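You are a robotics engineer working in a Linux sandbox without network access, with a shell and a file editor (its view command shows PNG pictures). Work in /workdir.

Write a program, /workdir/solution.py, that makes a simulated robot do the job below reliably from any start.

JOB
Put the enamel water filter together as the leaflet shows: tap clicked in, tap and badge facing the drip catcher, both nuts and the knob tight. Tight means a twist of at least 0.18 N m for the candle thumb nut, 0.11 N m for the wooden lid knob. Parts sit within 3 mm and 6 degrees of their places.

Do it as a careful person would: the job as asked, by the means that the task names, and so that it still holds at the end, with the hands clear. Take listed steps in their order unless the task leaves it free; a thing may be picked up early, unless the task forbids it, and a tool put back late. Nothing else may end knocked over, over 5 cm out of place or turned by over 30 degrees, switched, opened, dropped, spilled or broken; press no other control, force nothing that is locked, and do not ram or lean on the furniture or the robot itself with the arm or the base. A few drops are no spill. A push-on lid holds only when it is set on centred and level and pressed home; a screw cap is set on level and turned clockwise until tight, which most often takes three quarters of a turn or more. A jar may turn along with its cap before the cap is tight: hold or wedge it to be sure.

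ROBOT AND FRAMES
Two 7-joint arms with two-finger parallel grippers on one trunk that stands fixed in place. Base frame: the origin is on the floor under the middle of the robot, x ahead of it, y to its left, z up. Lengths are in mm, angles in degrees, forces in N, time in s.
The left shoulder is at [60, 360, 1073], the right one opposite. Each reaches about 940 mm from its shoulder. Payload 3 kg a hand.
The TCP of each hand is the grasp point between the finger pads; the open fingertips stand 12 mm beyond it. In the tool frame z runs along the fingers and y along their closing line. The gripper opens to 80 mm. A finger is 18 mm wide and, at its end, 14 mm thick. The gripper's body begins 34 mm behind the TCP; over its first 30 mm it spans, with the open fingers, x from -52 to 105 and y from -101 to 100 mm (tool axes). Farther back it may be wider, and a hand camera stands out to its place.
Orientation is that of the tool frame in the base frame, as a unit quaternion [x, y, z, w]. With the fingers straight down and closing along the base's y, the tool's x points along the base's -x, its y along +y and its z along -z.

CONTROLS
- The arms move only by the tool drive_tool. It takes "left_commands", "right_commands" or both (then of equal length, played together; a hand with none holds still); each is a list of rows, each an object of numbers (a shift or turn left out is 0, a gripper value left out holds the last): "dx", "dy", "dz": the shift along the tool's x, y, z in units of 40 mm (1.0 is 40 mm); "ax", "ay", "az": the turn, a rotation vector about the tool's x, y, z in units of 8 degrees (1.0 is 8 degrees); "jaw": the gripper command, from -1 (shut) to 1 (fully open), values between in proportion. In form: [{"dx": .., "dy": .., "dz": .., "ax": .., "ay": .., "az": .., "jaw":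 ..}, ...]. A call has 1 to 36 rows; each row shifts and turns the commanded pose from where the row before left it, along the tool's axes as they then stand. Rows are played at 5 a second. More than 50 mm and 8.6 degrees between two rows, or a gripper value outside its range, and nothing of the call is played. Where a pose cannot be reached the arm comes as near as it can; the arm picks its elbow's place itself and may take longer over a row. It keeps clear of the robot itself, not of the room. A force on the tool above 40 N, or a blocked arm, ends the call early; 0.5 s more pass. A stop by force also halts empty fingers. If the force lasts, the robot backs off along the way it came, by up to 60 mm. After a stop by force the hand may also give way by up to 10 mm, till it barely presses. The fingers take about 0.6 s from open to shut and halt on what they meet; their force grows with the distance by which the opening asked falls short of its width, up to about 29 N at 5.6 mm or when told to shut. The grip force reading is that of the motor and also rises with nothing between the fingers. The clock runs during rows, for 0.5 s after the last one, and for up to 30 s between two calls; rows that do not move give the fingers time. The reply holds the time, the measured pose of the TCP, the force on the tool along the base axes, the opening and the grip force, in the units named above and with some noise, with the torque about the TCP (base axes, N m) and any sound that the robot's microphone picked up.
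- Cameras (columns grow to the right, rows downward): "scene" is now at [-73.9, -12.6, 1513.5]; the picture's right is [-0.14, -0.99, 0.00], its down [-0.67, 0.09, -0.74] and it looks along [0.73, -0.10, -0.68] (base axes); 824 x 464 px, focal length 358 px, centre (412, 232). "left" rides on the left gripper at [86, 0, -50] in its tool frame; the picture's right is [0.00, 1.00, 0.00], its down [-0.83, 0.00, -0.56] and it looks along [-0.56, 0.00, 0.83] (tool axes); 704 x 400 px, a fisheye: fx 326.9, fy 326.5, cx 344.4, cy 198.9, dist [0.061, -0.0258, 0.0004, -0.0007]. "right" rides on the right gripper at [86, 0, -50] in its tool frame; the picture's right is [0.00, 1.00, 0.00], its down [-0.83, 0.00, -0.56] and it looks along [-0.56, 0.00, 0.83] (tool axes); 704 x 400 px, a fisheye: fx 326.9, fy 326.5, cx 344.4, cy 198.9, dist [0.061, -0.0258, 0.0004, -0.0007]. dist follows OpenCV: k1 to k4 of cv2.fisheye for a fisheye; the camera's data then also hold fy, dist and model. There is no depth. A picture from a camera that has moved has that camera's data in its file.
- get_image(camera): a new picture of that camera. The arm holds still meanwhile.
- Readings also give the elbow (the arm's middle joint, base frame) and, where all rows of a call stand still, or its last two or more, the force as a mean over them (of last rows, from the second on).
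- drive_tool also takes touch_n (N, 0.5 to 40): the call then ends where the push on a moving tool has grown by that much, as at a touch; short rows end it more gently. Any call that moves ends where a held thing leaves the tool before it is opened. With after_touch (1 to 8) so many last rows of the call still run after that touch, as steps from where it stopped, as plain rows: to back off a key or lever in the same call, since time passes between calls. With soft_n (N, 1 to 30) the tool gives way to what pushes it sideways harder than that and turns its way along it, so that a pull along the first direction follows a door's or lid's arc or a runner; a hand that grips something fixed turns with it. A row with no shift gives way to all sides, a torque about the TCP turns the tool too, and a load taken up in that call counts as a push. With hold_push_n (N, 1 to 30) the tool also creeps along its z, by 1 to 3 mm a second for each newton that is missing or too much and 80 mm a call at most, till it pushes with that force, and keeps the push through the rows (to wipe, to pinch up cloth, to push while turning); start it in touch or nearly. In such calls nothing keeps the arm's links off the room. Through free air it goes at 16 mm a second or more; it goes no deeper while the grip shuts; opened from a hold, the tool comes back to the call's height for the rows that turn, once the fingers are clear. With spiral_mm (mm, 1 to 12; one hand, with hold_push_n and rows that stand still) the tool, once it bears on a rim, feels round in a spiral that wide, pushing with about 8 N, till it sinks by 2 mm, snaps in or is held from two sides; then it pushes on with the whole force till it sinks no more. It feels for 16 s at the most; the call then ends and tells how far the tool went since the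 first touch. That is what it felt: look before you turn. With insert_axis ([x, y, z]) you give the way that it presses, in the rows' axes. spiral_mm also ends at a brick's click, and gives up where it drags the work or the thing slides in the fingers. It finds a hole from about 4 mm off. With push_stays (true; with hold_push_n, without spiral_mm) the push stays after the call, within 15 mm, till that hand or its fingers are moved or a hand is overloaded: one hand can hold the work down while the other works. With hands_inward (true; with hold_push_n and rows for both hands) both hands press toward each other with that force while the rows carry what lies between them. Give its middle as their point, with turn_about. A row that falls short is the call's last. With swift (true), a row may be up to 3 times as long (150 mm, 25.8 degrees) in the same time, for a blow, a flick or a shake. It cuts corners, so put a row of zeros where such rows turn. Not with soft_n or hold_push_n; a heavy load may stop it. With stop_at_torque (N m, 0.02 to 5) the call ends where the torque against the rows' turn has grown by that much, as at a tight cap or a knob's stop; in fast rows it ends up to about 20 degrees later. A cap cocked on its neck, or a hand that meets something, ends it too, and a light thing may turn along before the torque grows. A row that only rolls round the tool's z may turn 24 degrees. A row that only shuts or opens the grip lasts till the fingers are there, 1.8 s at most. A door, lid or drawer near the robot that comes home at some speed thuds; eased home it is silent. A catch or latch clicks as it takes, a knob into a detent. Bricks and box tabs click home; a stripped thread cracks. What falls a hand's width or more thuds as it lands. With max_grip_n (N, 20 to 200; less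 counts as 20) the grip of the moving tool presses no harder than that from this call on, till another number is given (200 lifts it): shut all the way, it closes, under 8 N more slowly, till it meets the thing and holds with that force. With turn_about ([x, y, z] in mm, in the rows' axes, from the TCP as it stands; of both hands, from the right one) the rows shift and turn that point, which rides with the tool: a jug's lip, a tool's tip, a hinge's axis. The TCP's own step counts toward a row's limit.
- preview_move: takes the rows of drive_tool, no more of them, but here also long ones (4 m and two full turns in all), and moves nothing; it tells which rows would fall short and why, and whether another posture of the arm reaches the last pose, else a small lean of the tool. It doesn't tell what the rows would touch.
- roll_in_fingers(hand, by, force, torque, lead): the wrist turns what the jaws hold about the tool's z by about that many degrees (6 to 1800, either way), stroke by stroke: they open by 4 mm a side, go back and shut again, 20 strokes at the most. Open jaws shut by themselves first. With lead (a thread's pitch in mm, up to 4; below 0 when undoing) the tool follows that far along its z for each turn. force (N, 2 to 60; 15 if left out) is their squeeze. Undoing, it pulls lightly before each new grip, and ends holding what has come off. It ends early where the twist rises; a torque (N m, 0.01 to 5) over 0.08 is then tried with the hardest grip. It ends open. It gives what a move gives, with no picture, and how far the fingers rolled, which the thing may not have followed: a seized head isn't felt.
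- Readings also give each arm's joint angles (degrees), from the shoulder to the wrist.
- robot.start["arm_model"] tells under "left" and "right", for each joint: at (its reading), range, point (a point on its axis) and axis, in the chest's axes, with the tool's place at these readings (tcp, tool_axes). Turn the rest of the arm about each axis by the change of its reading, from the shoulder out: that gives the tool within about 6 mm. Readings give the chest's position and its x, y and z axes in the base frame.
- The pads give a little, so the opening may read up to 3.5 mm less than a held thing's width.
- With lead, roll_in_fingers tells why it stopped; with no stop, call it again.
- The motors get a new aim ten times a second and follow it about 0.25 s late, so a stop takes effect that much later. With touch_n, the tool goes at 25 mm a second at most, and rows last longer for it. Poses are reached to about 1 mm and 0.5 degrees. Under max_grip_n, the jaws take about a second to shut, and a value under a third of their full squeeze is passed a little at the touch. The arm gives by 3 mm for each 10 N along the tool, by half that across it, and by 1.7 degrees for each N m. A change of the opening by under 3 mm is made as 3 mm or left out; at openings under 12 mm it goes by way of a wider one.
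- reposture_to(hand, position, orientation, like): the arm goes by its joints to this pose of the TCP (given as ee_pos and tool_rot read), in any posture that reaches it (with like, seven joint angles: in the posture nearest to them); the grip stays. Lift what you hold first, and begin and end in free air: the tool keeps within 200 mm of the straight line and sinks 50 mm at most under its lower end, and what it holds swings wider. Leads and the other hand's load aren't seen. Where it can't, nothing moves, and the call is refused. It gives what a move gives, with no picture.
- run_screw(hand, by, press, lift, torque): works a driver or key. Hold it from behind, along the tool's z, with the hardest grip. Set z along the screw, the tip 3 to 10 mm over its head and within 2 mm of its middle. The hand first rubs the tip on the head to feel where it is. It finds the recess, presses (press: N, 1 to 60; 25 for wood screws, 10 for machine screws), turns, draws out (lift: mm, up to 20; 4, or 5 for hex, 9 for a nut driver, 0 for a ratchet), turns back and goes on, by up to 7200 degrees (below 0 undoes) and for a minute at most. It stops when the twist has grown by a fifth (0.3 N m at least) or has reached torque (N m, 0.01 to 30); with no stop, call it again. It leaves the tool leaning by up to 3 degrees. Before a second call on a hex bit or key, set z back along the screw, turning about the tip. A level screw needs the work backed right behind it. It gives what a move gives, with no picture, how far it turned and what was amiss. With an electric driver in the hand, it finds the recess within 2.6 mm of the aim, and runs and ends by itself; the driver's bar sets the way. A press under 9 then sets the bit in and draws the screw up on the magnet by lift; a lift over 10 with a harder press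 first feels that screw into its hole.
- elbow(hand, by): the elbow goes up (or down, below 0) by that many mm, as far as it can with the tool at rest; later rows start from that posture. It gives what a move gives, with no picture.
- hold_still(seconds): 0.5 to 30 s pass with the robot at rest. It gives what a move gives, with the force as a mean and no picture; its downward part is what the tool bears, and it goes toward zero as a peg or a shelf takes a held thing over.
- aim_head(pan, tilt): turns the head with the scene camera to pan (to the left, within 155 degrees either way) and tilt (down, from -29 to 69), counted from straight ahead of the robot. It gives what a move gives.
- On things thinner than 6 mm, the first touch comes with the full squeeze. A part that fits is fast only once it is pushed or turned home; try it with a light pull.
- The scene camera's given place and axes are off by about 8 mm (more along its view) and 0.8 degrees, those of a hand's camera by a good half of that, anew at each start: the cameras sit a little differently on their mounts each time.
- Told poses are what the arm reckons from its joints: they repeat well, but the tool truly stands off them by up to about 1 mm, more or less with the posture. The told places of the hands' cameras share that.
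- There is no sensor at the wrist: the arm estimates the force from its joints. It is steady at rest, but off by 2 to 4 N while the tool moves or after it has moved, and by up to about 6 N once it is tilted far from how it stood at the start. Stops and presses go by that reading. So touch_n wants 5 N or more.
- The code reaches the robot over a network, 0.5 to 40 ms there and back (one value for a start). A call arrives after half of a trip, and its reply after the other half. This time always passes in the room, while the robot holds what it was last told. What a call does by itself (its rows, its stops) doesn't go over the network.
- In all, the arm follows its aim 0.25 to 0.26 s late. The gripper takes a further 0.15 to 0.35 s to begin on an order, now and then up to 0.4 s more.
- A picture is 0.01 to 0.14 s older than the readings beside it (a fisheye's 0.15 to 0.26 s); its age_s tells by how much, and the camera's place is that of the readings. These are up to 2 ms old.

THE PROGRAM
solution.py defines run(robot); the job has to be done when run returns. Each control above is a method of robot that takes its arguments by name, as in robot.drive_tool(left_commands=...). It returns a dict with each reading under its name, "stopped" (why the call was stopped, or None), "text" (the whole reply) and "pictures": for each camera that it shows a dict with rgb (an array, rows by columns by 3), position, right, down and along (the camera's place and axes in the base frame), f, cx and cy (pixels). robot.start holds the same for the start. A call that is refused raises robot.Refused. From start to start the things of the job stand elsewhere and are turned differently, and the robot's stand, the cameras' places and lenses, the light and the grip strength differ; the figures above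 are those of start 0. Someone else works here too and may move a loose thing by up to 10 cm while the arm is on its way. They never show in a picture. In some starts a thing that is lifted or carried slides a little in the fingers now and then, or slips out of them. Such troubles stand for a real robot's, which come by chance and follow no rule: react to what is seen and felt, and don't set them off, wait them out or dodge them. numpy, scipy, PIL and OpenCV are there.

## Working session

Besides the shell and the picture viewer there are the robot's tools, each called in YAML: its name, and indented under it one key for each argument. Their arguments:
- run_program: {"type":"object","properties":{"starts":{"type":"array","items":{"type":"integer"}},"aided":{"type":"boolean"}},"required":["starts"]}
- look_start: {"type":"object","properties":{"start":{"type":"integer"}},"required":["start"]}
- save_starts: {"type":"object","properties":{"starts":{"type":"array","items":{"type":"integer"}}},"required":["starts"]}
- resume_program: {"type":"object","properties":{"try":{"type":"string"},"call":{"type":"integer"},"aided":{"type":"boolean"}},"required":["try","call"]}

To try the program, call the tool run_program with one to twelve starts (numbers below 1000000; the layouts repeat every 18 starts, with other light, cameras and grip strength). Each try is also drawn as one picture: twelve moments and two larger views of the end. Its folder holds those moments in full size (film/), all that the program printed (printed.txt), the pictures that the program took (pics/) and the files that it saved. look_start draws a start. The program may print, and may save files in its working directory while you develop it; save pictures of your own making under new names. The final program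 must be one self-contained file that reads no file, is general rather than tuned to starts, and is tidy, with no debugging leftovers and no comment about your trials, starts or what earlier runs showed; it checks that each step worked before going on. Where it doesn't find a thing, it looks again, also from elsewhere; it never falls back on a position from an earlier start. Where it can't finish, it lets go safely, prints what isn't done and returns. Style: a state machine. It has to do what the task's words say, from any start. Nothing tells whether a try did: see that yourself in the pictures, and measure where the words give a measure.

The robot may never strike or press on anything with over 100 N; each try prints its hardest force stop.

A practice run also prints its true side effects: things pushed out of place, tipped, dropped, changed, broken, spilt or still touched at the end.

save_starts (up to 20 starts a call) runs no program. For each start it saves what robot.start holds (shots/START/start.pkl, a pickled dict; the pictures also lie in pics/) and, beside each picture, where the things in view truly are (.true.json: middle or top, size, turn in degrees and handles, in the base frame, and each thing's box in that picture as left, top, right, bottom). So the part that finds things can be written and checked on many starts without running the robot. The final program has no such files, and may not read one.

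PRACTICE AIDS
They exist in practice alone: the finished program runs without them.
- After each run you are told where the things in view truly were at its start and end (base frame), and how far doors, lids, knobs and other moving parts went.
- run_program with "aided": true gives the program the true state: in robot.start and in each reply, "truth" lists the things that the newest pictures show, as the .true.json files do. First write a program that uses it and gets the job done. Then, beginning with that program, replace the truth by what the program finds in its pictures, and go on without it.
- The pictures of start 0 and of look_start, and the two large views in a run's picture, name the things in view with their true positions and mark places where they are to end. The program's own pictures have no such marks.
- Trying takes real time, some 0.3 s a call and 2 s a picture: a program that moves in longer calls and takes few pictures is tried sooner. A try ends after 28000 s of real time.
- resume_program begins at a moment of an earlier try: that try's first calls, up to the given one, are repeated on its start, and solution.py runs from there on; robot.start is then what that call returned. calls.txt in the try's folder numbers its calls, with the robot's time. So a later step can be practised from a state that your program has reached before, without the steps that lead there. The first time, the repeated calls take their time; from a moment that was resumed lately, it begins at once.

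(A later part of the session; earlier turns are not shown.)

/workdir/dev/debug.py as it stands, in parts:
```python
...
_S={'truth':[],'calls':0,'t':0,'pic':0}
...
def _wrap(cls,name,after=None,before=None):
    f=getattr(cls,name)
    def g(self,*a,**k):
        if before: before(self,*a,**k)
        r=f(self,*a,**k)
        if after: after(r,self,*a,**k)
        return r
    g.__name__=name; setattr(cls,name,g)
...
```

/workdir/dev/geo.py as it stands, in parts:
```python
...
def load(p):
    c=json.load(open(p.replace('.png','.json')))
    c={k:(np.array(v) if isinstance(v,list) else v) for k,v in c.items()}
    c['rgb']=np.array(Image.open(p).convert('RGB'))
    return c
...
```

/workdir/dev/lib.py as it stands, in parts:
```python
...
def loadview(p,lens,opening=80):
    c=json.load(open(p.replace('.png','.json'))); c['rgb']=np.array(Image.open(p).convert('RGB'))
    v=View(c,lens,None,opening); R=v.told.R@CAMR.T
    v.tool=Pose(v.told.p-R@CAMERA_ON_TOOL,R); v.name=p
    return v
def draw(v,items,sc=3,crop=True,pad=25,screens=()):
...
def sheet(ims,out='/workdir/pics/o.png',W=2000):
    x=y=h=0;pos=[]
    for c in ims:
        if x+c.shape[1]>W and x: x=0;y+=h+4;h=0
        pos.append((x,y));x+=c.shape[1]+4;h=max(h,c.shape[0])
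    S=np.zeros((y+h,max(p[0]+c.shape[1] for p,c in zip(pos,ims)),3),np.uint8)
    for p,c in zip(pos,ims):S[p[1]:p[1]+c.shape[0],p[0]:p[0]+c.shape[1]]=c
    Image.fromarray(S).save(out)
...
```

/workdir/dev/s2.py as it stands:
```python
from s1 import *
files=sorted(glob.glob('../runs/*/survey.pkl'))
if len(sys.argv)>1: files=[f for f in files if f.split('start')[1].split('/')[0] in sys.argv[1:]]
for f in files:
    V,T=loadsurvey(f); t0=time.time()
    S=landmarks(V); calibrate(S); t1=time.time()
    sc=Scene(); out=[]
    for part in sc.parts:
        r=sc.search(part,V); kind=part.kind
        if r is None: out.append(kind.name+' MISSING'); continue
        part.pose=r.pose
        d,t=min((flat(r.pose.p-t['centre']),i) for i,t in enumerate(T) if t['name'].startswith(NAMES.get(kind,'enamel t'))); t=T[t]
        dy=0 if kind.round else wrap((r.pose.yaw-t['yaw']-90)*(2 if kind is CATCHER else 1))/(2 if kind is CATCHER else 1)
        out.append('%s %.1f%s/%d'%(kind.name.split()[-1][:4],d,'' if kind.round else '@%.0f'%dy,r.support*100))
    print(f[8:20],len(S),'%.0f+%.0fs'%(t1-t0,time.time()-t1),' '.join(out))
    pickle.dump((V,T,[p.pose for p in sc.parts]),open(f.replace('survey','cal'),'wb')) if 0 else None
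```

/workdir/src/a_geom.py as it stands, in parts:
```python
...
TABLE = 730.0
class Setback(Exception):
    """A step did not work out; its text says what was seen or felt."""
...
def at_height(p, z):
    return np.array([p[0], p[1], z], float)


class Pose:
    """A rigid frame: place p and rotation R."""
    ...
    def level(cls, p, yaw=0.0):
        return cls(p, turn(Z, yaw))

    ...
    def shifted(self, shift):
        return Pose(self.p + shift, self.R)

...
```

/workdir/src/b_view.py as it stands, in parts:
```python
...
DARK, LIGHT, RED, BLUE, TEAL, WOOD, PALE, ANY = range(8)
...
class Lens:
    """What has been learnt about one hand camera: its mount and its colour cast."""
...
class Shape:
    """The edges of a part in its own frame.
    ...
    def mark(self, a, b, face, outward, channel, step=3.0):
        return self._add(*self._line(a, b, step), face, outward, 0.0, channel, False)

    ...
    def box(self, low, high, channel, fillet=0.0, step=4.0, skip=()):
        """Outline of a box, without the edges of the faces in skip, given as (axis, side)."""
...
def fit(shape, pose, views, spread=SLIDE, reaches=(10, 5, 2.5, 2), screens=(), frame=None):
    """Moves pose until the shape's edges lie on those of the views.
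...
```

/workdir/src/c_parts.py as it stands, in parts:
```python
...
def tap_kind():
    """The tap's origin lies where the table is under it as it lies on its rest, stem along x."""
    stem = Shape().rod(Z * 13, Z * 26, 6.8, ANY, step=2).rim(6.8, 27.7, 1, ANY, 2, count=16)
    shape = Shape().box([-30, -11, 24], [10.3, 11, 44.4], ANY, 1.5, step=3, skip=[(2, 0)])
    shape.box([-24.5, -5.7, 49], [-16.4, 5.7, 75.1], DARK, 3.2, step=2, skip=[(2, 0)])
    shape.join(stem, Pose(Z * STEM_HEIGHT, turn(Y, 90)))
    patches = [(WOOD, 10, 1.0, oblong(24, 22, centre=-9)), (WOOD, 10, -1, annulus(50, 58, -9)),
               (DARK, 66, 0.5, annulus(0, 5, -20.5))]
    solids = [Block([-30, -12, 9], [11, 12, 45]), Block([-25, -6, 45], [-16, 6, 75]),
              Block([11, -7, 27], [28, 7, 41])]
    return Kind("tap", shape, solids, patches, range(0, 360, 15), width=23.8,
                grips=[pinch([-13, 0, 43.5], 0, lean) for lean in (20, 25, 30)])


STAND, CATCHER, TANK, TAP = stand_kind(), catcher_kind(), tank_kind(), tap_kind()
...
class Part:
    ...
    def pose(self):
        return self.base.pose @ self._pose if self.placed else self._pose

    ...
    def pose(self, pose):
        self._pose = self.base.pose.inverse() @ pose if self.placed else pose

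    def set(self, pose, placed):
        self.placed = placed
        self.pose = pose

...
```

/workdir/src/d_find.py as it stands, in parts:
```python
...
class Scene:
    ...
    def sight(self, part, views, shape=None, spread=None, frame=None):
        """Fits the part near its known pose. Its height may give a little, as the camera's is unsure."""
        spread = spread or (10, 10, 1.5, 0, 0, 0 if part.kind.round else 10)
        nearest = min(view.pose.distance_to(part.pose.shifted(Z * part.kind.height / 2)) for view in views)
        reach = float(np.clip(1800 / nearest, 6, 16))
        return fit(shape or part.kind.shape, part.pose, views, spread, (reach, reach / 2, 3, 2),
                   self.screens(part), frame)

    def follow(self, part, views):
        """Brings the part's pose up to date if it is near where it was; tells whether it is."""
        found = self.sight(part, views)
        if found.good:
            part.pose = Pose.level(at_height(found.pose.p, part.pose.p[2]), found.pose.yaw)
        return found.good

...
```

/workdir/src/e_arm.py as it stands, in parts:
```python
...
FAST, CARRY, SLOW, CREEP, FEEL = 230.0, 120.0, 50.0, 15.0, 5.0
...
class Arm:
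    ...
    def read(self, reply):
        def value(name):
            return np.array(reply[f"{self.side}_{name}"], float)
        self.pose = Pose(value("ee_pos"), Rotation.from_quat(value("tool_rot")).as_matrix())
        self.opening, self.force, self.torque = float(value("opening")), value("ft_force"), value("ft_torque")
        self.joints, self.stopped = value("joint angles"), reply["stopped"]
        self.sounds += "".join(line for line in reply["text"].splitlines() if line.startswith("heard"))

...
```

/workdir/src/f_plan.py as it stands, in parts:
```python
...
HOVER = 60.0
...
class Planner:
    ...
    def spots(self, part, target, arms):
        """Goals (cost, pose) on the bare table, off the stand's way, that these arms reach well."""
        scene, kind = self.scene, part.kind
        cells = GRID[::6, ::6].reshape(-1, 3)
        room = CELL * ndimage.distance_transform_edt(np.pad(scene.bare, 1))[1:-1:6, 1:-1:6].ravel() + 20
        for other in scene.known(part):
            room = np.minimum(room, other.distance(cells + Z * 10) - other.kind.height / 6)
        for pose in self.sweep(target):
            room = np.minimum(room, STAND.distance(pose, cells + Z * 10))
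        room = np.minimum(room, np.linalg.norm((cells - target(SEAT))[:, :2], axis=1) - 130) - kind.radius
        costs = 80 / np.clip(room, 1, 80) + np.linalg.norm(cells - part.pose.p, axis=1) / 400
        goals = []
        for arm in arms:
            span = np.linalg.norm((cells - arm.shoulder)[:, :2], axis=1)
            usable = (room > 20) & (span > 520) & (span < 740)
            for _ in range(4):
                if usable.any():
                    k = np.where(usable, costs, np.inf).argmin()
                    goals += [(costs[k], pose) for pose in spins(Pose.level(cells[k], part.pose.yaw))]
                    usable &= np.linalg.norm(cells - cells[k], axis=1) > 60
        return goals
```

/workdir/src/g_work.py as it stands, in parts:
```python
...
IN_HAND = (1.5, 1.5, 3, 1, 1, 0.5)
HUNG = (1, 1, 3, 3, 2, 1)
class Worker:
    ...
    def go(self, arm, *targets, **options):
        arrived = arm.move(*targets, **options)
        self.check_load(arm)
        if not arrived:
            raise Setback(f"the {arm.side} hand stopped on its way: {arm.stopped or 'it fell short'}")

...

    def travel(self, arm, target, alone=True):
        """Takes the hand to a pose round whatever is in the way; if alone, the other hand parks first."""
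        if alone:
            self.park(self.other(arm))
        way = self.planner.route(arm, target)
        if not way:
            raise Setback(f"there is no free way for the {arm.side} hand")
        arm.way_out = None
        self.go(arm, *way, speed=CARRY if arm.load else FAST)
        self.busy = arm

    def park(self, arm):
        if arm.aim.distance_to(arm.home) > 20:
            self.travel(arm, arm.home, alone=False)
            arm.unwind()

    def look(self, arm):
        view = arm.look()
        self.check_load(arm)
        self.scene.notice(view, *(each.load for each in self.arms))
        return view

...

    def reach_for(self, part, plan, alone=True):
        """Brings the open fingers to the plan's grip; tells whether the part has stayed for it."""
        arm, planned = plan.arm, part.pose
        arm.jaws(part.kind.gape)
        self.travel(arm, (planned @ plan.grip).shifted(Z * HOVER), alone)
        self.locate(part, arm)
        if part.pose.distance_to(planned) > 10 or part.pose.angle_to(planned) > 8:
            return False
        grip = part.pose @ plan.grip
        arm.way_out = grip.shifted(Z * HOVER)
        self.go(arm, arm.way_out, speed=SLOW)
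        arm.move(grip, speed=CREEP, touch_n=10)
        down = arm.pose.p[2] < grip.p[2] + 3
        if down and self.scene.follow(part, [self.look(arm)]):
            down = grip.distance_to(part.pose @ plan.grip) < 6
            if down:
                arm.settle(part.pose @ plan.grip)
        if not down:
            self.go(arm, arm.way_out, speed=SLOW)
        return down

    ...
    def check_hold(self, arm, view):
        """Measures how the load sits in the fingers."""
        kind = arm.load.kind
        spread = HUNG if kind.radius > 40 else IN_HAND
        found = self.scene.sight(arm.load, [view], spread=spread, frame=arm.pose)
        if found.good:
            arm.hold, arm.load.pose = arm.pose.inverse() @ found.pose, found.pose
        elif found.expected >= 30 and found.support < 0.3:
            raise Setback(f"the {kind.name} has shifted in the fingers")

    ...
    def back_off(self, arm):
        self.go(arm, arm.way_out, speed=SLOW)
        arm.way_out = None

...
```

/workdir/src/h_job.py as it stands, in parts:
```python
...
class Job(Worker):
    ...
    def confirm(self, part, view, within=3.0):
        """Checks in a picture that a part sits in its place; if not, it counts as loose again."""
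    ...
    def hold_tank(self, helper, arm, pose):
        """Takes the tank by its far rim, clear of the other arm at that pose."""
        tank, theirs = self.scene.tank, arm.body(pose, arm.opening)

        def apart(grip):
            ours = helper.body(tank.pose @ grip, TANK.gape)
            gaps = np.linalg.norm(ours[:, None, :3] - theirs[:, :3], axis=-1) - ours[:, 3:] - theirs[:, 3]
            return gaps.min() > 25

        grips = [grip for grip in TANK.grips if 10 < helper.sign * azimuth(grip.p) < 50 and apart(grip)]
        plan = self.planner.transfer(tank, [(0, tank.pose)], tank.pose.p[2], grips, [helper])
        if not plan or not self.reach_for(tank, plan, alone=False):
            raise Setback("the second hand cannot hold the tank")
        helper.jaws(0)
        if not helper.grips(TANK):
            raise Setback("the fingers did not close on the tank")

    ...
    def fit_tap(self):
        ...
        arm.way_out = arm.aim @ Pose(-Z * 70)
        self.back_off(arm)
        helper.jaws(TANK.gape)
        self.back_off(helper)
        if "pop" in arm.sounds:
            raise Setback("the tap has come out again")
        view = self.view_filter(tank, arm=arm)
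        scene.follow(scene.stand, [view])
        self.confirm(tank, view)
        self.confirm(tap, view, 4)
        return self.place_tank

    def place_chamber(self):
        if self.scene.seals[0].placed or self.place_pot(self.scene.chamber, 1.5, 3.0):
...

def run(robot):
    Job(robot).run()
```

run_program:
  starts: [3]
  aided: true

```text
start 3: the program ran to its end; ended at 454 s after 291 calls; force stops 6, the hardest at 55 N; side effects: wf tap is still touched; picture: runs/033_start3/film.png
truly, at the start (base frame, mm): oak filter stand middle [749.0, -21.0, 767.0], turned -86.0 degrees; drip catcher middle [644.0, 161.0, 741.0], turned -108.0 degrees; enamel tank middle [867.0, 218.0, 790.0], turned -79.0 degrees; enamel top chamber middle [886.0, -240.0, 790.0], turned -1.0 degrees; candle seal middle [680.0, -347.0, 735.0], turned 58.0 degrees; filter candle middle [733.0, -210.0, 766.0], turned -129.0 degrees; candle seal middle [753.0, -481.0, 735.0], turned 164.0 degrees; filter candle middle [592.0, -249.0, 766.0], turned 36.0 degrees; enamel lid middle [799.0, 433.0, 755.0], turned 178.0 degrees; push-in tap middle [682.0, 292.0, 772.0], turned -95.0 degrees; candle thumb nut middle [619.0, -171.0, 737.0], turned -117.0 degrees; candle thumb nut middle [626.0, -448.0, 737.0], turned 77.0 degrees; wooden lid knob middle [755.0, -311.0, 741.0], turned 12.0 degrees; tap rest middle [674.0, 293.0, 742.0], turned -95.0 degrees
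truly, at the end (base frame, mm): oak filter stand middle [665.0, -38.0, 767.0], turned -89.0 degrees; drip catcher middle [561.0, -39.0, 755.0], turned 91.0 degrees; enamel tank middle [564.0, 501.0, 968.0], turned -88.0 degrees; enamel top chamber middle [886.0, -240.0, 790.0], turned -1.0 degrees; candle seal middle [680.0, -347.0, 735.0], turned 58.0 degrees; filter candle middle [733.0, -210.0, 766.0], turned -129.0 degrees; candle seal middle [753.0, -481.0, 735.0], turned 164.0 degrees; filter candle middle [592.0, -249.0, 766.0], turned 36.0 degrees; enamel lid middle [802.0, 434.0, 755.0], turned 180.0 degrees; push-in tap middle [579.0, 501.0, 1087.0], turned -90.0 degrees; candle thumb nut middle [619.0, -171.0, 737.0], turned -117.0 degrees; candle thumb nut middle [626.0, -448.0, 737.0], turned 77.0 degrees; wooden lid knob middle [755.0, -311.0, 741.0], turned 12.0 degrees; tap rest middle [678.0, 276.0, 742.0], turned -85.0 degrees; bean packet middle [728.0, 740.0, 750.0], turned -6.0 degrees
796. ]  err [ 4.2 -1.   1. ] yaw -2.8
 269  418     see tap 30/57 [592.8 -46.3 792. ]  err [ 4.8 -2.3 -3. ] yaw -7.3
 272  423   plan tank 0.7 right [767. -97. 896.] yaw 47 lean 0 -> [767. -97. 896.] yaw 47 lean 0
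 276  429     see tank 2/99 [705.7 -40.1 798.2]  err [ 41.7  -0.1 -10.8] yaw -1.1 tilt 5
 280  437     see tank 11/120 [707.2 -40.1 798.3]  err [ 103.2 -541.1 -101.7] yaw 0.9 tilt 87
 283  439     see tank 8/120 [704.1 -39.5 795.6]  err [ 100.1 -540.5 -104.4] yaw 0.9 tilt 87
fit_tap: there is no free way for the right hand
 283  439 == recover
 285  446     STOP stopped in row 12 (left hand): the force on the tool passed its limit at 43 N (the readings are from after the
recover: the left hand stopped on its way: stopped in row 12 (left hand): the force on the tool passed its limit at 43 N (the readings are from after the stop); the commanded pose is now the measured one
 286  447     STOP stopped in row 3 (left hand): the force on the tool passed its limit at 53 N (the readings are from after the 
recover: the left hand stopped on its way: stopped in row 3 (left hand): the force on the tool passed its limit at 53 N (the readings are from after the stop); the commanded pose is now the measured one
 287  448     STOP stopped in row 3 (left hand): the force on the tool passed its limit at 55 N (the readings are from after the 
recover: the left hand stopped on its way: stopped in row 3 (left hand): the force on the tool passed its limit at 55 N (the readings are from after the stop); the commanded pose is now the measured one
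 288  449     STOP stopped in row 3 (left hand): the force on the tool passed its limit at 41 N (the readings are from after the 
recover: the left hand stopped on its way: stopped in row 3 (left hand): the force on the tool passed its limit at 41 N (the readings are from after the stop); the commanded pose is now the measured one
 289  450     STOP stopped in row 3 (left hand): the force on the tool passed its limit at 44 N (the readings are from after the 
recover: the left hand stopped on its way: stopped in row 3 (left hand): the force on the tool passed its limit at 44 N (the readings are from after the stop); the commanded pose is now the measured one
 290  451     STOP stopped in row 3 (left hand): the force on the tool passed its limit at 41 N (the readings are from after the 
Not done: top chamber, lid, filter candle, filter candle, lid knob, thumb nut, thumb nut, candle seal, candle seal, tap
 291  454 end; cpu 44 s
```

```bash
cd /workdir && cut -c1-210 runs/033_start3/printed.txt | head -150
```

```text
   0    0 == take_stock
  28   37     yaw tank True 10.6 err [-0.6 -0.8  0. ] yaw -0.4
  28   37     yaw top chamber True 89.1 err [ 1.1 -1.9  0. ] yaw 0.1
  28   37   stock [('tank', 866, 217), ('mber', 887, -242), ('tand', 749, -22), ('lid', 798, 432), ('ndle', 733, -211), ('ndle', 591, -251), ('knob', 755, -313), (' nut', 619, -172), (' nut', 626, -450), ('seal
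  28   37 == place_stand
  28   37   target [662. -40. 730.] 0 []
  28   37   plan stand 0.7 left [635. -30. 758.] yaw 4 lean 0 -> [548. -40. 758.] yaw 0 lean 0
  33   72     see stand 91/93 [748.3 -21.1 730.5]  err [-0.7 -0.1  0.5] yaw -0.1
  37   79     see stand 60/64 [748.8 -20.6 730.4]  err [-0.2  0.4  0.4] yaw 0.0
  47   97     see stand 100/104 [663.3 -37.  730.4]  err [-0.7  0.   0.4] yaw 0.1
  47   97 == place_catcher
  47   97   plan drip catcher 15.1 left [653. 189. 755.] yaw 72 lean 20 -> [557. -69. 772.] yaw -88 lean 21
  51  103     see drip catcher 103/112 [643.1 161.  730.3]  err [-0.9  0.   0.3] yaw 179.5
  55  110     see drip catcher 110/112 [642.9 161.4 730.2]  err [-1.1  0.4  0.2] yaw 179.4
  62  125     see drip catcher 95/100 [560.3 -39.1 779.4] tilt 7.7 err [-0.2 -1.1  0.3] yaw 179.8 tilt 8
  62  125     see stand 47/95 [662.9 -37.8 730.3]  err [-1.1 -0.8  0.3] yaw 0.1
  68  130     search stand False [663.3 -37.  730. ] err [-0.7  0.   0. ] yaw 0.1
  68  130     see drip catcher 93/100 [559.4 -38.7 764.2] tilt 8.2 err [-1.2 -0.8  0.1] yaw 179.9 tilt 8
  68  130     see stand 22/72 [662.4 -36.3 730.8]  err [-1.6  0.7  0.8] yaw -0.7
  74  136     see drip catcher 94/100 [560.5 -39.2 764.4] tilt 8.2 err [-0.1 -1.2  0.3] yaw 179.9 tilt 8
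  74  136     see stand 25/70 [662.6 -36.6 730.7]  err [-1.4  0.4  0.7] yaw -0.6
  79  144    lowered to -0.3 above [558.1 -68.9 772.2] F [0.2 1.  2.1] open 49.2
  84  153     see stand 115/137 [663.2 -37.  730.5]  err [-0.8  0.   0.5] yaw 0.1
  84  153     see drip catcher 84/120 [559.8 -37.6 744.2] tilt 1.2 err [-0.4  0.2  0.2] yaw -179.7
  84  153    confirm drip catcher True
  84  153 == place_tank
  84  153   plan tank 0.4 left [784. 202. 830.] yaw -79 lean 0 -> [623. -39. 896.] yaw -88 lean 0
  88  159     see tank 87/98 [866.  217.7 730.2]  err [-1.  -0.3  0.2] yaw -0.4
  92  166     see tank 17/19 [866.  217.9 731. ]  err [-1.  -0.1  1. ] yaw -0.4
 101  179     see tank 17/19 [705.3 -36.6 817. ] tilt 1.0 err [-0.6 -0.5  1. ] yaw 0.2 tilt 1
 101  179     see stand 76/108 [662.6 -38.2 730.9]  err [-1.4 -1.2  0.9] yaw 0.1
 107  183     see tank 16/19 [704.9 -37.4 815.6] tilt 0.2 err [ 0.1 -0.4  0.6] yaw -0.1
 107  183     see stand 71/105 [662.7 -37.8 730.7]  err [-1.3 -0.8  0.7] yaw 0.1
 109  190    lowered to 0.0 above [621.5 -39.9 895.5] F [-1.2  1.7 -4.8] open 4.3
 117  200     see stand 106/137 [663.1 -37.2 730.4]  err [-0.9 -0.2  0.4] yaw 0.1
 117  200     see tank 69/82 [705.9 -38.  796.1] tilt 0.3 err [-0.3  0.3  0.1] yaw 0.1
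 117  200    confirm tank True
 117  200     yaw tank True 2.0 err [-0.1  0.   0. ] yaw -0.0
 117  200 == fit_tap
 117  200   plan tap 2.9 left [670. 293. 774.] yaw -4 lean 20 -> [539. -44. 840.] yaw 2 lean 20
 121  205     see tap 54/85 [681.2 292.8 730.8]  err [-0.8  0.8  0.8] yaw 0.4
 125  212     see tap 35/56 [681.8 289.6 728.2]  err [-0.2 -2.4 -1.8] yaw -9.6
 132  225   plan tank 0.7 right [767. -95. 896.] yaw 47 lean 0 -> [767. -95. 896.] yaw 47 lean 0
 136  231     see tank 94/99 [706.3 -40.2 796.7]  err [ 0.3 -2.2  0.7] yaw -0.0
 140  238     see tank 16/32 [705.7 -40.5 797.3]  err [-0.3 -2.5  1.3] yaw -0.0
 144  243     see tap 36/54 [549.4  -4.9 823.2] tilt 4.6 err [-0.4 -0.7 -0.9] yaw -0.7
 144  243     see tank 30/34 [706.2 -38.8 796.2]  err [ 0.2 -0.8  0.2] yaw -1.0
 164  269     heard: snap
 170  274    pushed True [574.3 -43.5 842.4] [-3.4  1.6 -5.6]
 178  287     see stand 117/143 [664.8 -37.9 730.5]  err [-0.2  0.1  0.5] yaw -0.1
 178  287     see stand 117/144 [664.8 -37.9 730.5]  err [-0.2  0.1  0.5] yaw -0.0
 178  287     see tank 74/76 [706.1 -38.2 796.5] tilt 0.2 err [-1.  -0.1  0.5] yaw -1.1
 178  287    confirm tank True
 178  287     see tank 73/75 [706.  -37.9 796.6]  err [-1.   0.1  0.6] yaw -1.1
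 178  287     see tap 56/74 [592.4 -42.6 796.8] tilt 2.4 err [2.7 0.8 1.8] yaw 2.6
 178  287    confirm tap False
 178  287 == place_tank
 178  287 == fit_tap
 178  287   plan tap 4.4 left [579. -44. 840.] yaw 6 lean 25 -> [539. -44. 840.] yaw 2 lean 25
 182  291     see tap 35/86 [596.3 -44.3 794.3]  err [ 8.3 -0.3 -0.7] yaw -0.3
 182  291     search tap False [592.4 -42.6 796.8] err [4.4 1.4 1.8] yaw 2.6
 185  294     see tap 50/87 [591.8 -42.3 797.2]  err [3.8 1.7 2.2] yaw 3.7
 185  294     search tap False [592.4 -42.6 796.8] err [4.4 1.4 1.8] yaw 2.6
 188  297     see tap 30/52 [591.4 -43.1 797. ]  err [3.4 0.9 2. ] yaw 3.2
 188  297     search tap False [592.4 -42.6 796.8] err [4.4 1.4 1.8] yaw 2.6
fit_tap: the tap is not where it was seen last
 189  298 == recover
 189  298 == take_stock
 217  339     yaw top chamber True 89.0 err [ 0.4 -1.8  0. ] yaw -0.0
 217  339   stock [('tank', 706, -39), ('mber', 886, -242), ('tand', 665, -39), ('lid', 798, 432), ('ndle', 733, -211), ('ndle', 591, -251), ('knob', 755, -313), (' nut', 619, -172), (' nut', 626, -450), ('seal
 217  339 == place_stand
 217  339 == place_catcher
 217  339 == place_tank
 217  339 == fit_tap
 217  339   plan tap 4.1 left [577. -46. 840.] yaw 1 lean 25 -> [539. -45. 840.] yaw 2 lean 25
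 222  350     see tap 51/85 [590.1 -44.8 794.6]  err [ 2.1 -0.8 -0.4] yaw -2.2
 222  350     search tap False [589.6 -46.1 796.8] err [ 1.6 -2.1  1.8] yaw -1.9
 225  352     see tap 50/85 [592.4 -44.9 795.9]  err [ 4.4 -0.9  0.9] yaw -2.6
 225  352     search tap False [589.6 -46.1 796.8] err [ 1.6 -2.1  1.8] yaw -1.9
 228  355     see tap 39/65 [591.  -45.8 797.3]  err [ 3.  -1.8  2.3] yaw -3.8
 228  355     search tap False [589.6 -46.1 796.8] err [ 1.6 -2.1  1.8] yaw -1.9
fit_tap: the tap is not where it was seen last
 229  357 == recover
 229  357 == take_stock
 256  394     yaw top chamber True 88.7 err [ 0.8 -1.9  0. ] yaw -0.3
 256  394   stock [('tank', 706, -40), ('mber', 887, -242), ('tand', 665, -39), ('lid', 798, 432), ('ndle', 733, -211), ('ndle', 591, -251), ('knob', 755, -313), (' nut', 619, -172), (' nut', 626, -450), ('seal
 256  394 == place_stand
 256  394 == place_catcher
 256  394 == place_tank
 256  394 == fit_tap
 256  394   plan tap 4.1 left [577. -47. 840.] yaw 1 lean 25 -> [539. -45. 840.] yaw 2 lean 25
 262  407     see tap 50/85 [589.9 -44.7 794.7]  err [ 1.9 -0.7 -0.3] yaw -2.0
 262  407     search tap False [589.7 -46.4 796.8] err [ 1.7 -2.4  1.8] yaw -1.8
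 265  410     see tap 54/85 [592.2 -45.  796. ]  err [ 4.2 -1.   1. ] yaw -2.8
 269  418     see tap 30/57 [592.8 -46.3 792. ]  err [ 4.8 -2.3 -3. ] yaw -7.3
 272  423   plan tank 0.7 right [767. -97. 896.] yaw 47 lean 0 -> [767. -97. 896.] yaw 47 lean 0
 276  429     see tank 2/99 [705.7 -40.1 798.2]  err [ 41.7  -0.1 -10.8] yaw -1.1 tilt 5
 280  437     see tank 11/120 [707.2 -40.1 798.3]  err [ 103.2 -541.1 -101.7] yaw 0.9 tilt 87
 283  439     see tank 8/120 [704.1 -39.5 795.6]  err [ 100.1 -540.5 -104.4] yaw 0.9 tilt 87
fit_tap: there is no free way for the right hand
 283  439 == recover
 285  446     STOP stopped in row 12 (left hand): the force on the tool passed its limit at 43 N (the readings are from after the
recover: the left hand stopped on its way: stopped in row 12 (left hand): the force on the tool passed its limit at 43 N (the readings are from after the stop); the commanded pose is now the measured one
 286  447     STOP stopped in row 3 (left hand): the force on the tool passed its limit at 53 N (the readings are from after the 
recover: the left hand stopped on its way: stopped in row 3 (left hand): the force on the tool passed its limit at 53 N (the readings are from after the stop); the commanded pose is now the measured one
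 287  448     STOP stopped in row 3 (left hand): the force on the tool passed its limit at 55 N (the readings are from after the 
recover: the left hand stopped on its way: stopped in row 3 (left hand): the force on the tool passed its limit at 55 N (the readings are from after the stop); the commanded pose is now the measured one
 288  449     STOP stopped in row 3 (left hand): the force on the tool passed its limit at 41 N (the readings are from after the 
recover: the left hand stopped on its way: stopped in row 3 (left hand): the force on the tool passed its limit at 41 N (the readings are from after the stop); the commanded pose is now the measured one
 289  450     STOP stopped in row 3 (left hand): the force on the tool passed its limit at 44 N (the readings are from after the 
recover: the left hand stopped on its way: stopped in row 3 (left hand): the force on the tool passed its limit at 44 N (the readings are from after the stop); the commanded pose is now the measured one
 290  451     STOP stopped in row 3 (left hand): the force on the tool passed its limit at 41 N (the readings are from after the 
Not done: top chamber, lid, filter candle, filter candle, lid knob, thumb nut, thumb nut, candle seal, candle seal, tap
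 291  454 end; cpu 44 s
```

View /workdir/runs/033_start3/film.png

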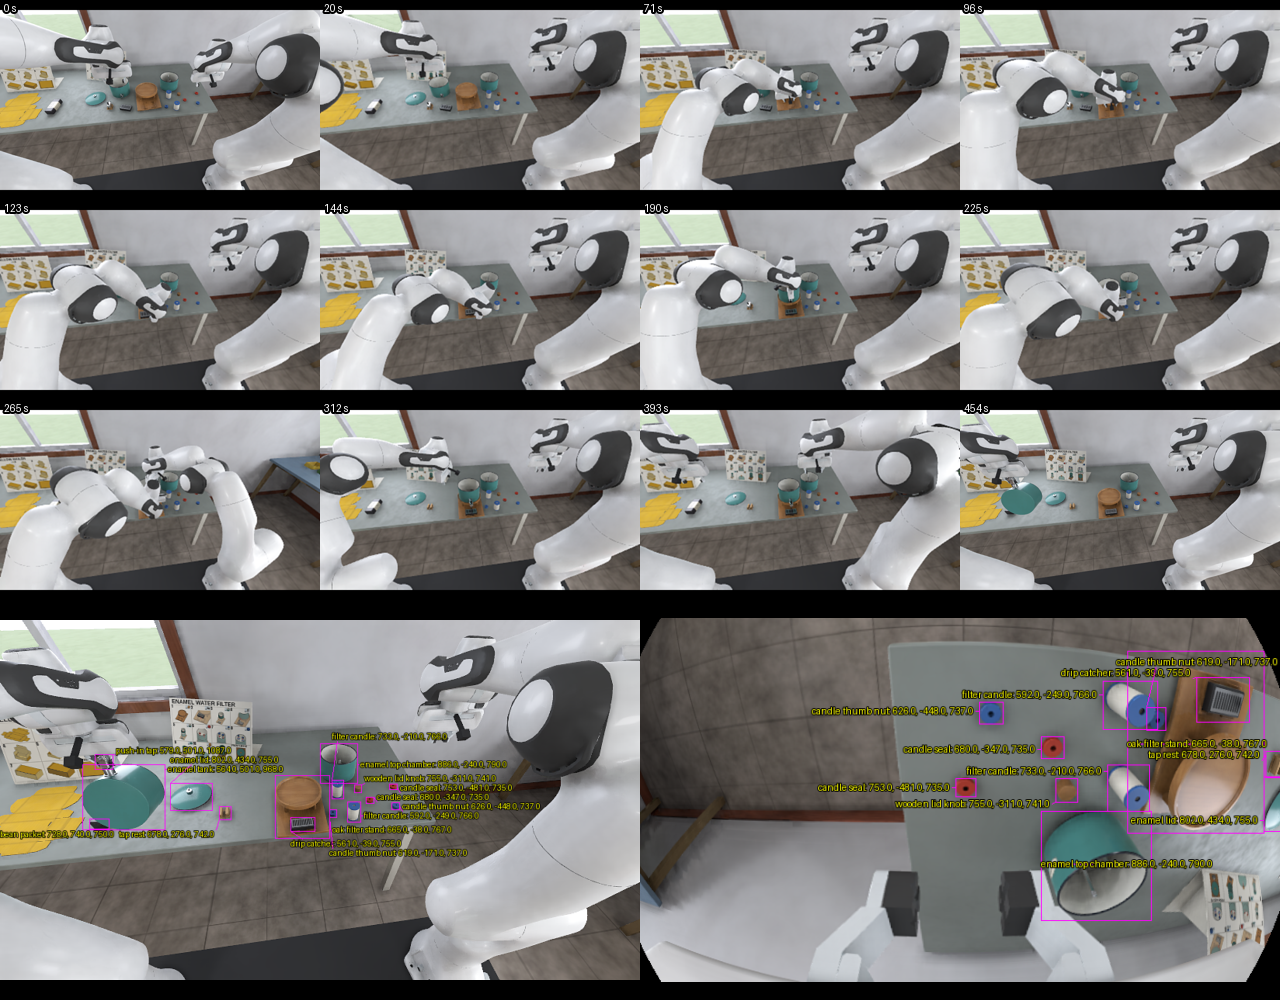

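```bash
cd /workdir && ls runs/033_start3/ runs/033_start3/pics | head -120 | tr '\n' ' '; echo; sed -n 120,146p runs/033_start3/calls.txt | cut -c1-200; cat dev/cal.py dev/s1.py; cat runs/033_start3/pics/*121*.json | head -50
```

```text
runs/033_start3/: calls.txt film film.png pics printed.txt solution.py  runs/033_start3/pics: 000_left.json 000_left.png 000_right.json 000_right.png 000_scene.json 000_scene.png 006_left.json 006_left.png 009_left.json 009_left.png 013_left.json 013_left.png 016_left.json 016_left.png 022_right.json 022_right.png 026_right.json 026_right.png 030_right.json 030_right.png 033_right.json 033_right.png 040_left.json 040_left.png 045_left.json 045_left.png 057_left.json 057_left.png 062_left.json 062_left.png 067_left.json 067_left.png 075_left.json 075_left.png 082_left.json 082_left.png 088_left.json 088_left.png 101_left.json 101_left.png 105_left.json 105_left.png 110_left.json 110_left.png 120_left.json 120_left.png 126_left.json 126_left.png 134_left.json 134_left.png 137_left.json 137_left.png 142_left.json 142_left.png 147_left.json 147_left.png 159_right.json 159_right.png 164_right.json 164_right.png 168_left.json 168_left.png 205_left.json 205_left.png 209_left.json 209_left.png 212_left.json 212_left.png 216_left.json 216_left.png 221_left.json 221_left.png 224_left.json 224_left.png 228_left.json 228_left.png 231_left.json 231_left.png 237_right.json 237_right.png 241_right.json 241_right.png 244_right.json 244_right.png 247_right.json 247_right.png 253_left.json 253_left.png 256_left.json 256_left.png 259_left.json 259_left.png 264_left.json 264_left.png 267_left.json 267_left.png 271_left.json 271_left.png 274_left.json 274_left.png 279_right.json 279_right.png 282_right.json 282_right.png 285_right.json 285_right.png 289_right.json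 289_right.png 295_left.json 295_left.png 298_left.json 
120 205.4 s hold_still
121 205.5 s get_image
122 206.4 s drive_tool
123 211.4 s drive_tool
124 212.4 s hold_still
125 212.4 s get_image
126 214.2 s drive_tool
127 215.1 s drive_tool
128 216.1 s drive_tool
129 217.0 s drive_tool
130 218.5 s drive_tool
131 220.0 s drive_tool
132 225.4 s drive_tool
133 227.1 s drive_tool
134 230.2 s drive_tool
135 231.3 s hold_still
136 231.3 s get_image
137 232.3 s drive_tool
138 237.2 s drive_tool
139 238.3 s hold_still
140 238.3 s get_image
141 240.1 s drive_tool
142 242.4 s drive_tool
143 243.4 s hold_still
144 243.5 s get_image
145 245.3 s drive_tool
146 246.5 s drive_tool
from s1 import *
def calibrated(n):
    f=[f for f in glob.glob('../runs/*_start%s/survey.pkl'%n)][0]; c=f.replace('survey','cal')
    V,T=loadsurvey(f)
    if os.path.exists(c):
        for v,(m,p,R) in zip(V,pickle.load(open(c,'rb'))): v.lens.mount=m; v.told=Pose(p,R)
    else:
        calibrate(landmarks(V)); pickle.dump([(v.lens.mount,v.told.p,v.told.R) for v in V],open(c,'wb'))
    return V,T
def TP(T,name): return [Pose.level(at_height(t['centre'],730),t['yaw']+90) for t in T if t['name'].startswith(name)]
ALL=[15,0,10,16,17,2,6,19,21,22,23,25,26,27,29,30,31,32]
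from lib import *
import time
def loadsurvey(f):
    lens={'left':Lens(),'right':Lens()}; V=[]; T={}
    for side,pic,p,R,op,truth in pickle.load(open(f,'rb')):
        v=View(pic,lens[side],Pose(p,R),op); v.side=side; V.append(v)
        for t in truth: T[(t['name'],tuple(t['centre']))]=t
    V[3].balance(); V[7].balance()
    return V,list(T.values())
NAMES={STAND:'oak filter stand',CATCHER:'drip catcher',TANK:'enamel t',TAP:'push-in tap',CANDLE:'filter candle',LID:'enamel lid',SEAL:'candle seal',NUT:'candle thumb nut',KNOB:'wooden lid knob'}
if __name__=='__main__':
  res={k:([],[]) for k in NAMES}; t0=time.time(); n=0
  for f in sorted(glob.glob('../runs/*/survey.pkl')):
    V,T=loadsurvey(f)
    for iv,v in enumerate(V):
        n+=1
        for kind,nm in NAMES.items():
            for g in guesses(kind,v,4):
                scr=[(g(a),r,h) for a,r,h in kind.cups]
                r=fit(kind.shape,g,[v],kind.spread,(7,4,2),scr)
                d,t=min((flat(r.pose.p-t['centre']),i) for i,t in enumerate(T) if t['name'].startswith(nm)); t=T[t]
                dy=0 if kind.round else abs(wrap((r.pose.yaw-t['yaw']-90)*(2 if kind is CATCHER else 1)))
                ok=d<25 and dy<12
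                res[kind][not ok].append((round(r.support,2),r.hits,f[8:19],iv,int(d),int(dy)))
  print((time.time()-t0)/n)
  for k,(a,b) in res.items():
    print(k.name,'true',len(a),np.percentile([x[0] for x in a],[5,25,50]),'false',len(b),sorted(b)[::-1][:5])cat: 'runs/033_start3/pics/*121*.json': No such file or directory
```

```bash
cd /workdir/dev && grep stock ../runs/033_start3/printed.txt | sed -n 2p | cut -c200- ; cat > v5.py <<'E'
from lib import *
L=Lens(); import re
line=[l for l in open('../runs/033_start3/printed.txt') if '  stock' in l][0]
m=re.findall(r'array\(\[(.*?)\]\)',line); L.mount=np.array(eval(m[0])); print(L.mount)
P='../runs/033_start3/pics/%03d_left.png'
rest=Pose.level([682,292,730],-5); on=Pose.level([707.1,-38.1,796],3.1)@Pose([-118.3,0,0])
ims=[]
for n,pose,op in((142,rest,50),(147,rest,50),(205,on,36),(209,on,50),(212,on,50)):
    v=loadview(P%n,L,op); ims.append(draw(v,[(TAP.shape,pose)],sc=4,pad=20))
sheet(ims,W=1900)
E
python3 v5.py
```

```text
50), ('seal', 680, -349), ('seal', 753, -484), ('cher', 644, 160), ('tap', 683, 292), ('rest', 683, 292)] missing [] [array([-0.9, -0.9,  2.7,  0.1,  0.1,  0.2]), array([-2.5,  5.9, -6.8, -0.4, -0.1,  0.2])]
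[-0.9 -0.9  2.7  0.1  0.1  0.2]
```

View /workdir/pics/o.png

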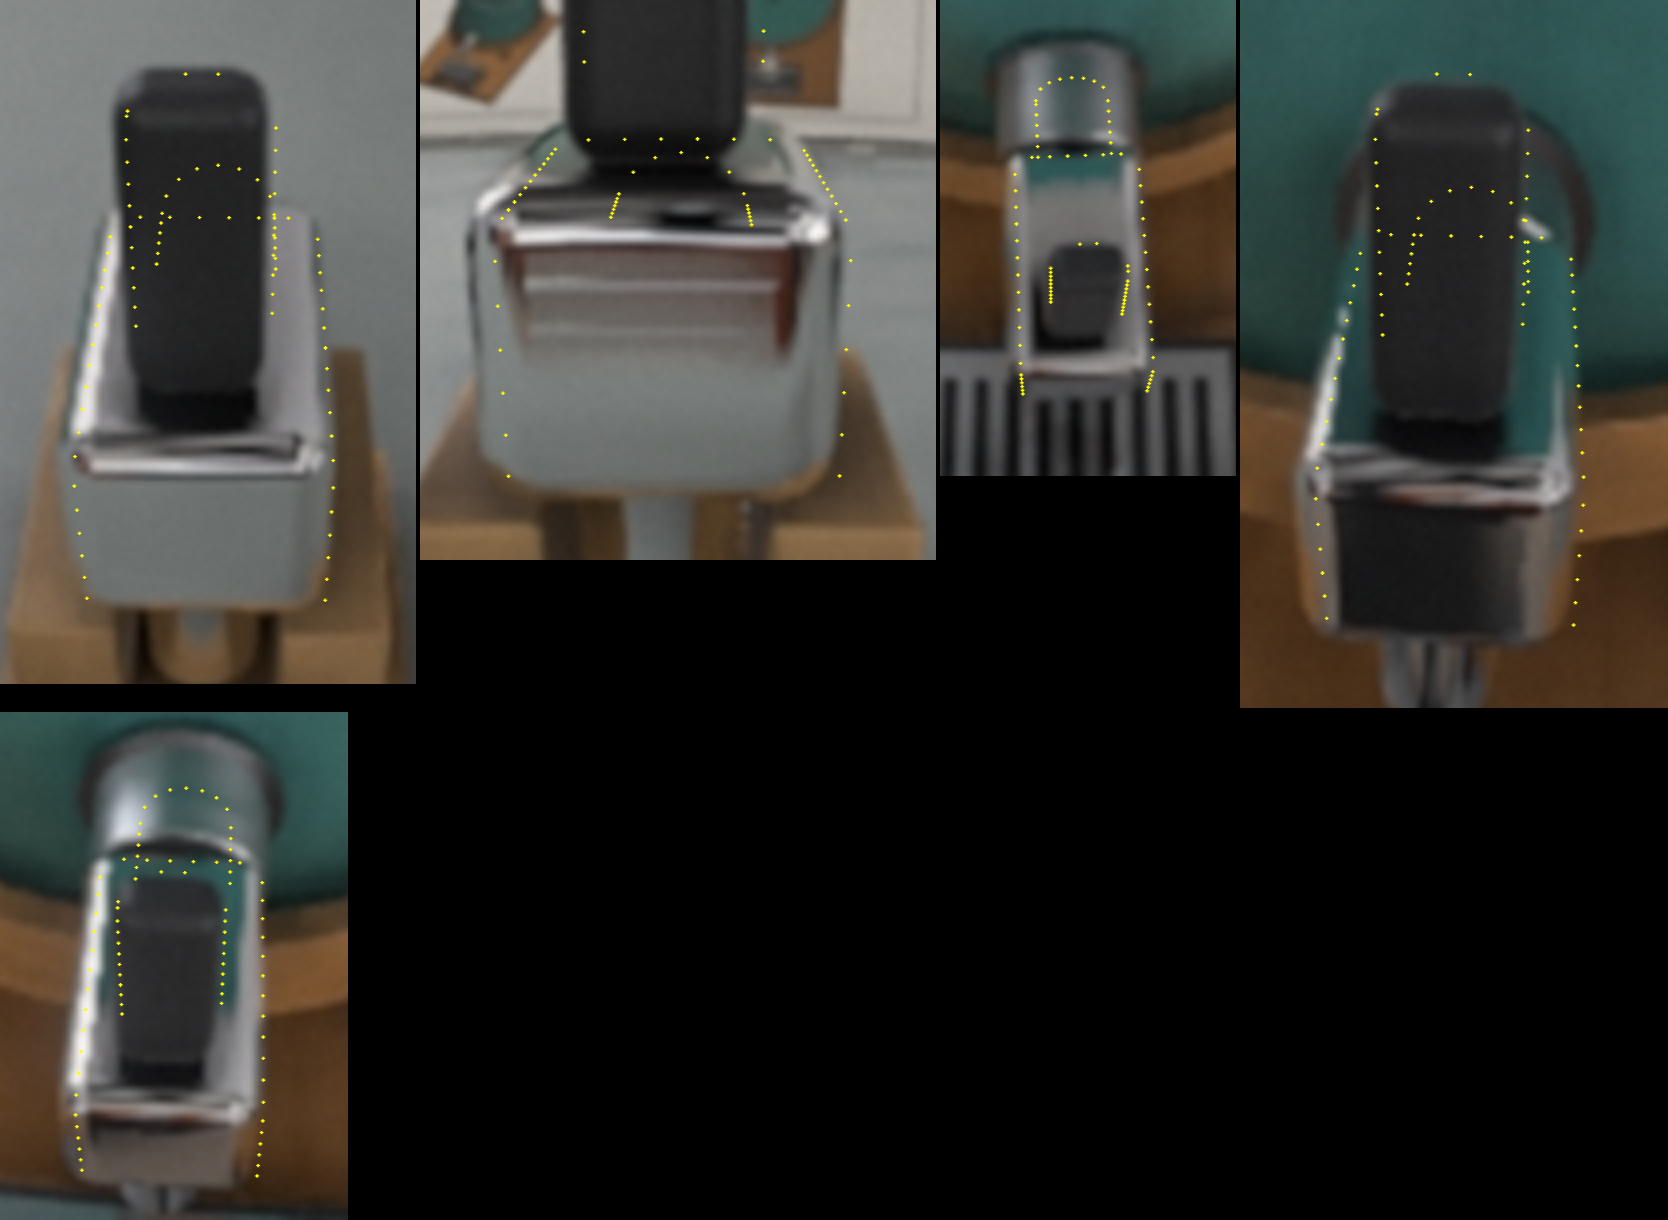

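```bash
cd /workdir && python3 - <<'E'
import re
def sub(f,a,b,n=1):
    s=open(f).read(); assert s.count(a)>=1,(f,a); assert n==0 or s.count(a)==n,(f,a,s.count(a)); open(f,'w').write(s.replace(a,b))
sub('src/c_parts.py','''    shape = Shape().box([-30, -11, 24], [10.3, 11, 44.4], ANY, 1.5, step=3, skip=[(2, 0)])
''','''    shape = Shape(([-20.5, 0, 45], 4.8, 29), ([-19.5, 0, 26], 9.5, 17), ([0, 0, 26], 9.5, 17))
    shape.box([-30, -11, 24], [10.3, 11, 44.4], ANY, 1.5, step=3, skip=[(2, 0)])
    shape.mark([-30, -8, 24], [-30, 8, 24], -X, -Z, ANY, step=2)
''')
sub('src/g_work.py','''    def travel(self, arm, target, alone=True):
        """Takes the hand to a pose round whatever is in the way; if alone, the other hand parks first."""
        if alone:
            self.park(self.other(arm))
''','''    def travel(self, arm, target):
        """Takes the hand to a pose round whatever is in the way; an idle other hand parks first."""
        other = self.other(arm)
        if target is not arm.home and not other.load and not other.way_out:
            self.park(other)
''')
sub('src/g_work.py','self.travel(arm, arm.home, alone=False)','self.travel(arm, arm.home)')
sub('src/g_work.py','def reach_for(self, part, plan, alone=True):','def reach_for(self, part, plan):')
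sub('src/g_work.py','.shifted(Z * HOVER), alone)','.shifted(Z * HOVER))')
sub('src/h_job.py','self.reach_for(tank, plan, alone=False)','self.reach_for(tank, plan)')
sub('src/g_work.py','''        if down and self.scene.follow(part, [self.look(arm)]):''','''        if down and part.kind is not TAP and self.scene.follow(part, [self.look(arm)]):''')
sub('src/g_work.py','''        if not down:
            self.go(arm, arm.way_out, speed=SLOW)
        return down''','''        if not down:
            self.back_off(arm)
        return down''')
sub('src/g_work.py','''        spread = HUNG if kind.radius > 40 else IN_HAND
''','''        spread = (1.5, 1, 1.5, 0, 0, 0) if kind is TAP else HUNG if kind.radius > 40 else IN_HAND
''')
sub('src/h_job.py','''        self.confirm(tank, view)
        self.confirm(tap, view, 4)
        return self.place_tank''','''        self.confirm(tank, view)
        if scene.sight(tap, [view], spread=(2, 2, 1, 0, 0, 2)).support < 0.4:
            tap.set(Pose.level(at_height(tap.pose.p, TABLE)), False)
            raise Setback("the tap does not show in its socket")
        return self.place_tank''')
sub('src/f_plan.py','''(room > 20) & (span > 520) & (span < 740)''','''(room > 20) & (span > 520) & (span < 740) & (np.abs(cells[:, 1]) < 550 - kind.radius)''')
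sub('dev/debug.py','''def run(robot):
''','''import pickle as _pk
def _keep(r,s):
    with open('views.pkl','ab') as f: _pk.dump(dict(call=_S['calls'],side=s.side,p=s.pose.p,R=s.pose.R,opening=s.opening,mount=s.lens.mount,gains=s.lens.gains,truth=_S['truth']),f)
_wrap(Arm,'look',after=_keep)
def run(robot):
''')
E
cat >> dev/lib.py <<'E'
def views(run):
    """{call: View} of a debug run"""
    d=glob.glob('/workdir/runs/%s*'%run)[0]; out={}; M=[]
    with open(d+'/views.pkl','rb') as f:
        while True:
            try: M.append(pickle.load(f))
            except EOFError: break
    P=[p for p in sorted(glob.glob(d+'/pics/*.png'),key=lambda p:int(os.path.basename(p).split('_')[0])) if '/000_' not in p and 'scene' not in p]
    assert len(P)==len(M),(len(P),len(M))
    class L(dict):
        def __missing__(s,c):
            k=[m['call'] for m in M].index(c); m=M[k]; lens=Lens(); lens.mount,lens.gains=m['mount'],m['gains']
            v=loadview(P[k],lens,m['opening']); v.tool=Pose(m['p'],m['R']); v.truth=m['truth']; s[c]=v; return v
    out=L(); out.calls=[m['call'] for m in M]; return out
E
cd dev && cat > v6.py <<'E'
exec(open('v5.py').read().split('ims=')[0])
for n,pose,op,sp in((142,rest,50,(10,10,1.5,0,0,10)),(147,rest,24,(1.5,1,1.5,0,0,0)),(205,on,36,(2,2,1,0,0,2))):
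    v=loadview(P%n,L,op)
    for d in ([0,0,0],[2,0,0],[0,2,0],[0,0,2.5],[0,0,-2.5]):
        r=fit(TAP.shape,pose.shifted(d),[v],sp,(16,8,3,2)); print(n,d,r.hits,r.expected,r.pose.p-pose.p,round(r.pose.yaw-pose.yaw,1))
E
python3 v6.py; python3 s2.py 2>&1 | tail -20 | cut -c1-200
```

```text
[-0.9 -0.9  2.7  0.1  0.1  0.2]
142 [0, 0, 0] 53 73 [ 3.36  0.4  -0.71] -0.2
142 [2, 0, 0] 53 73 [ 3.4   0.4  -0.74] -0.1
142 [0, 2, 0] 53 73 [ 3.39  0.4  -0.74] -0.1
142 [0, 0, 2.5] 54 73 [ 2.98  0.43 -0.28] -0.1
142 [0, 0, -2.5] 53 73 [ 3.71  0.39 -1.09] -0.2
147 [0, 0, 0] 15 36 [1.33 1.76 1.81] 0.0
147 [2, 0, 0] 21 38 [0.62 1.31 2.01] 0.0
147 [0, 2, 0] 23 36 [2.76 2.06 1.38] 0.0
147 [0, 0, 2.5] 25 37 [0.02 1.53 2.33] 0.0
147 [0, 0, -2.5] 21 38 [2.64 1.74 0.81] 0.0
205 [0, 0, 0] 54 82 [4.99 1.42 0.19] 2.9
205 [2, 0, 0] 55 82 [5.11 1.43 0.08] 2.9
205 [0, 2, 0] 56 82 [5.   1.42 0.23] 2.9
205 [0, 0, 2.5] 53 82 [4.6  1.55 2.91] 2.9
205 [0, 0, -2.5] 54 82 [ 5.41  1.26 -2.29] 2.8
Traceback (most recent call last):
  File "/workdir/dev/s2.py", line 11, in <module>
    part.pose=r.pose
              ^^^^^^
AttributeError: 'bool' object has no attribute 'pose'
```

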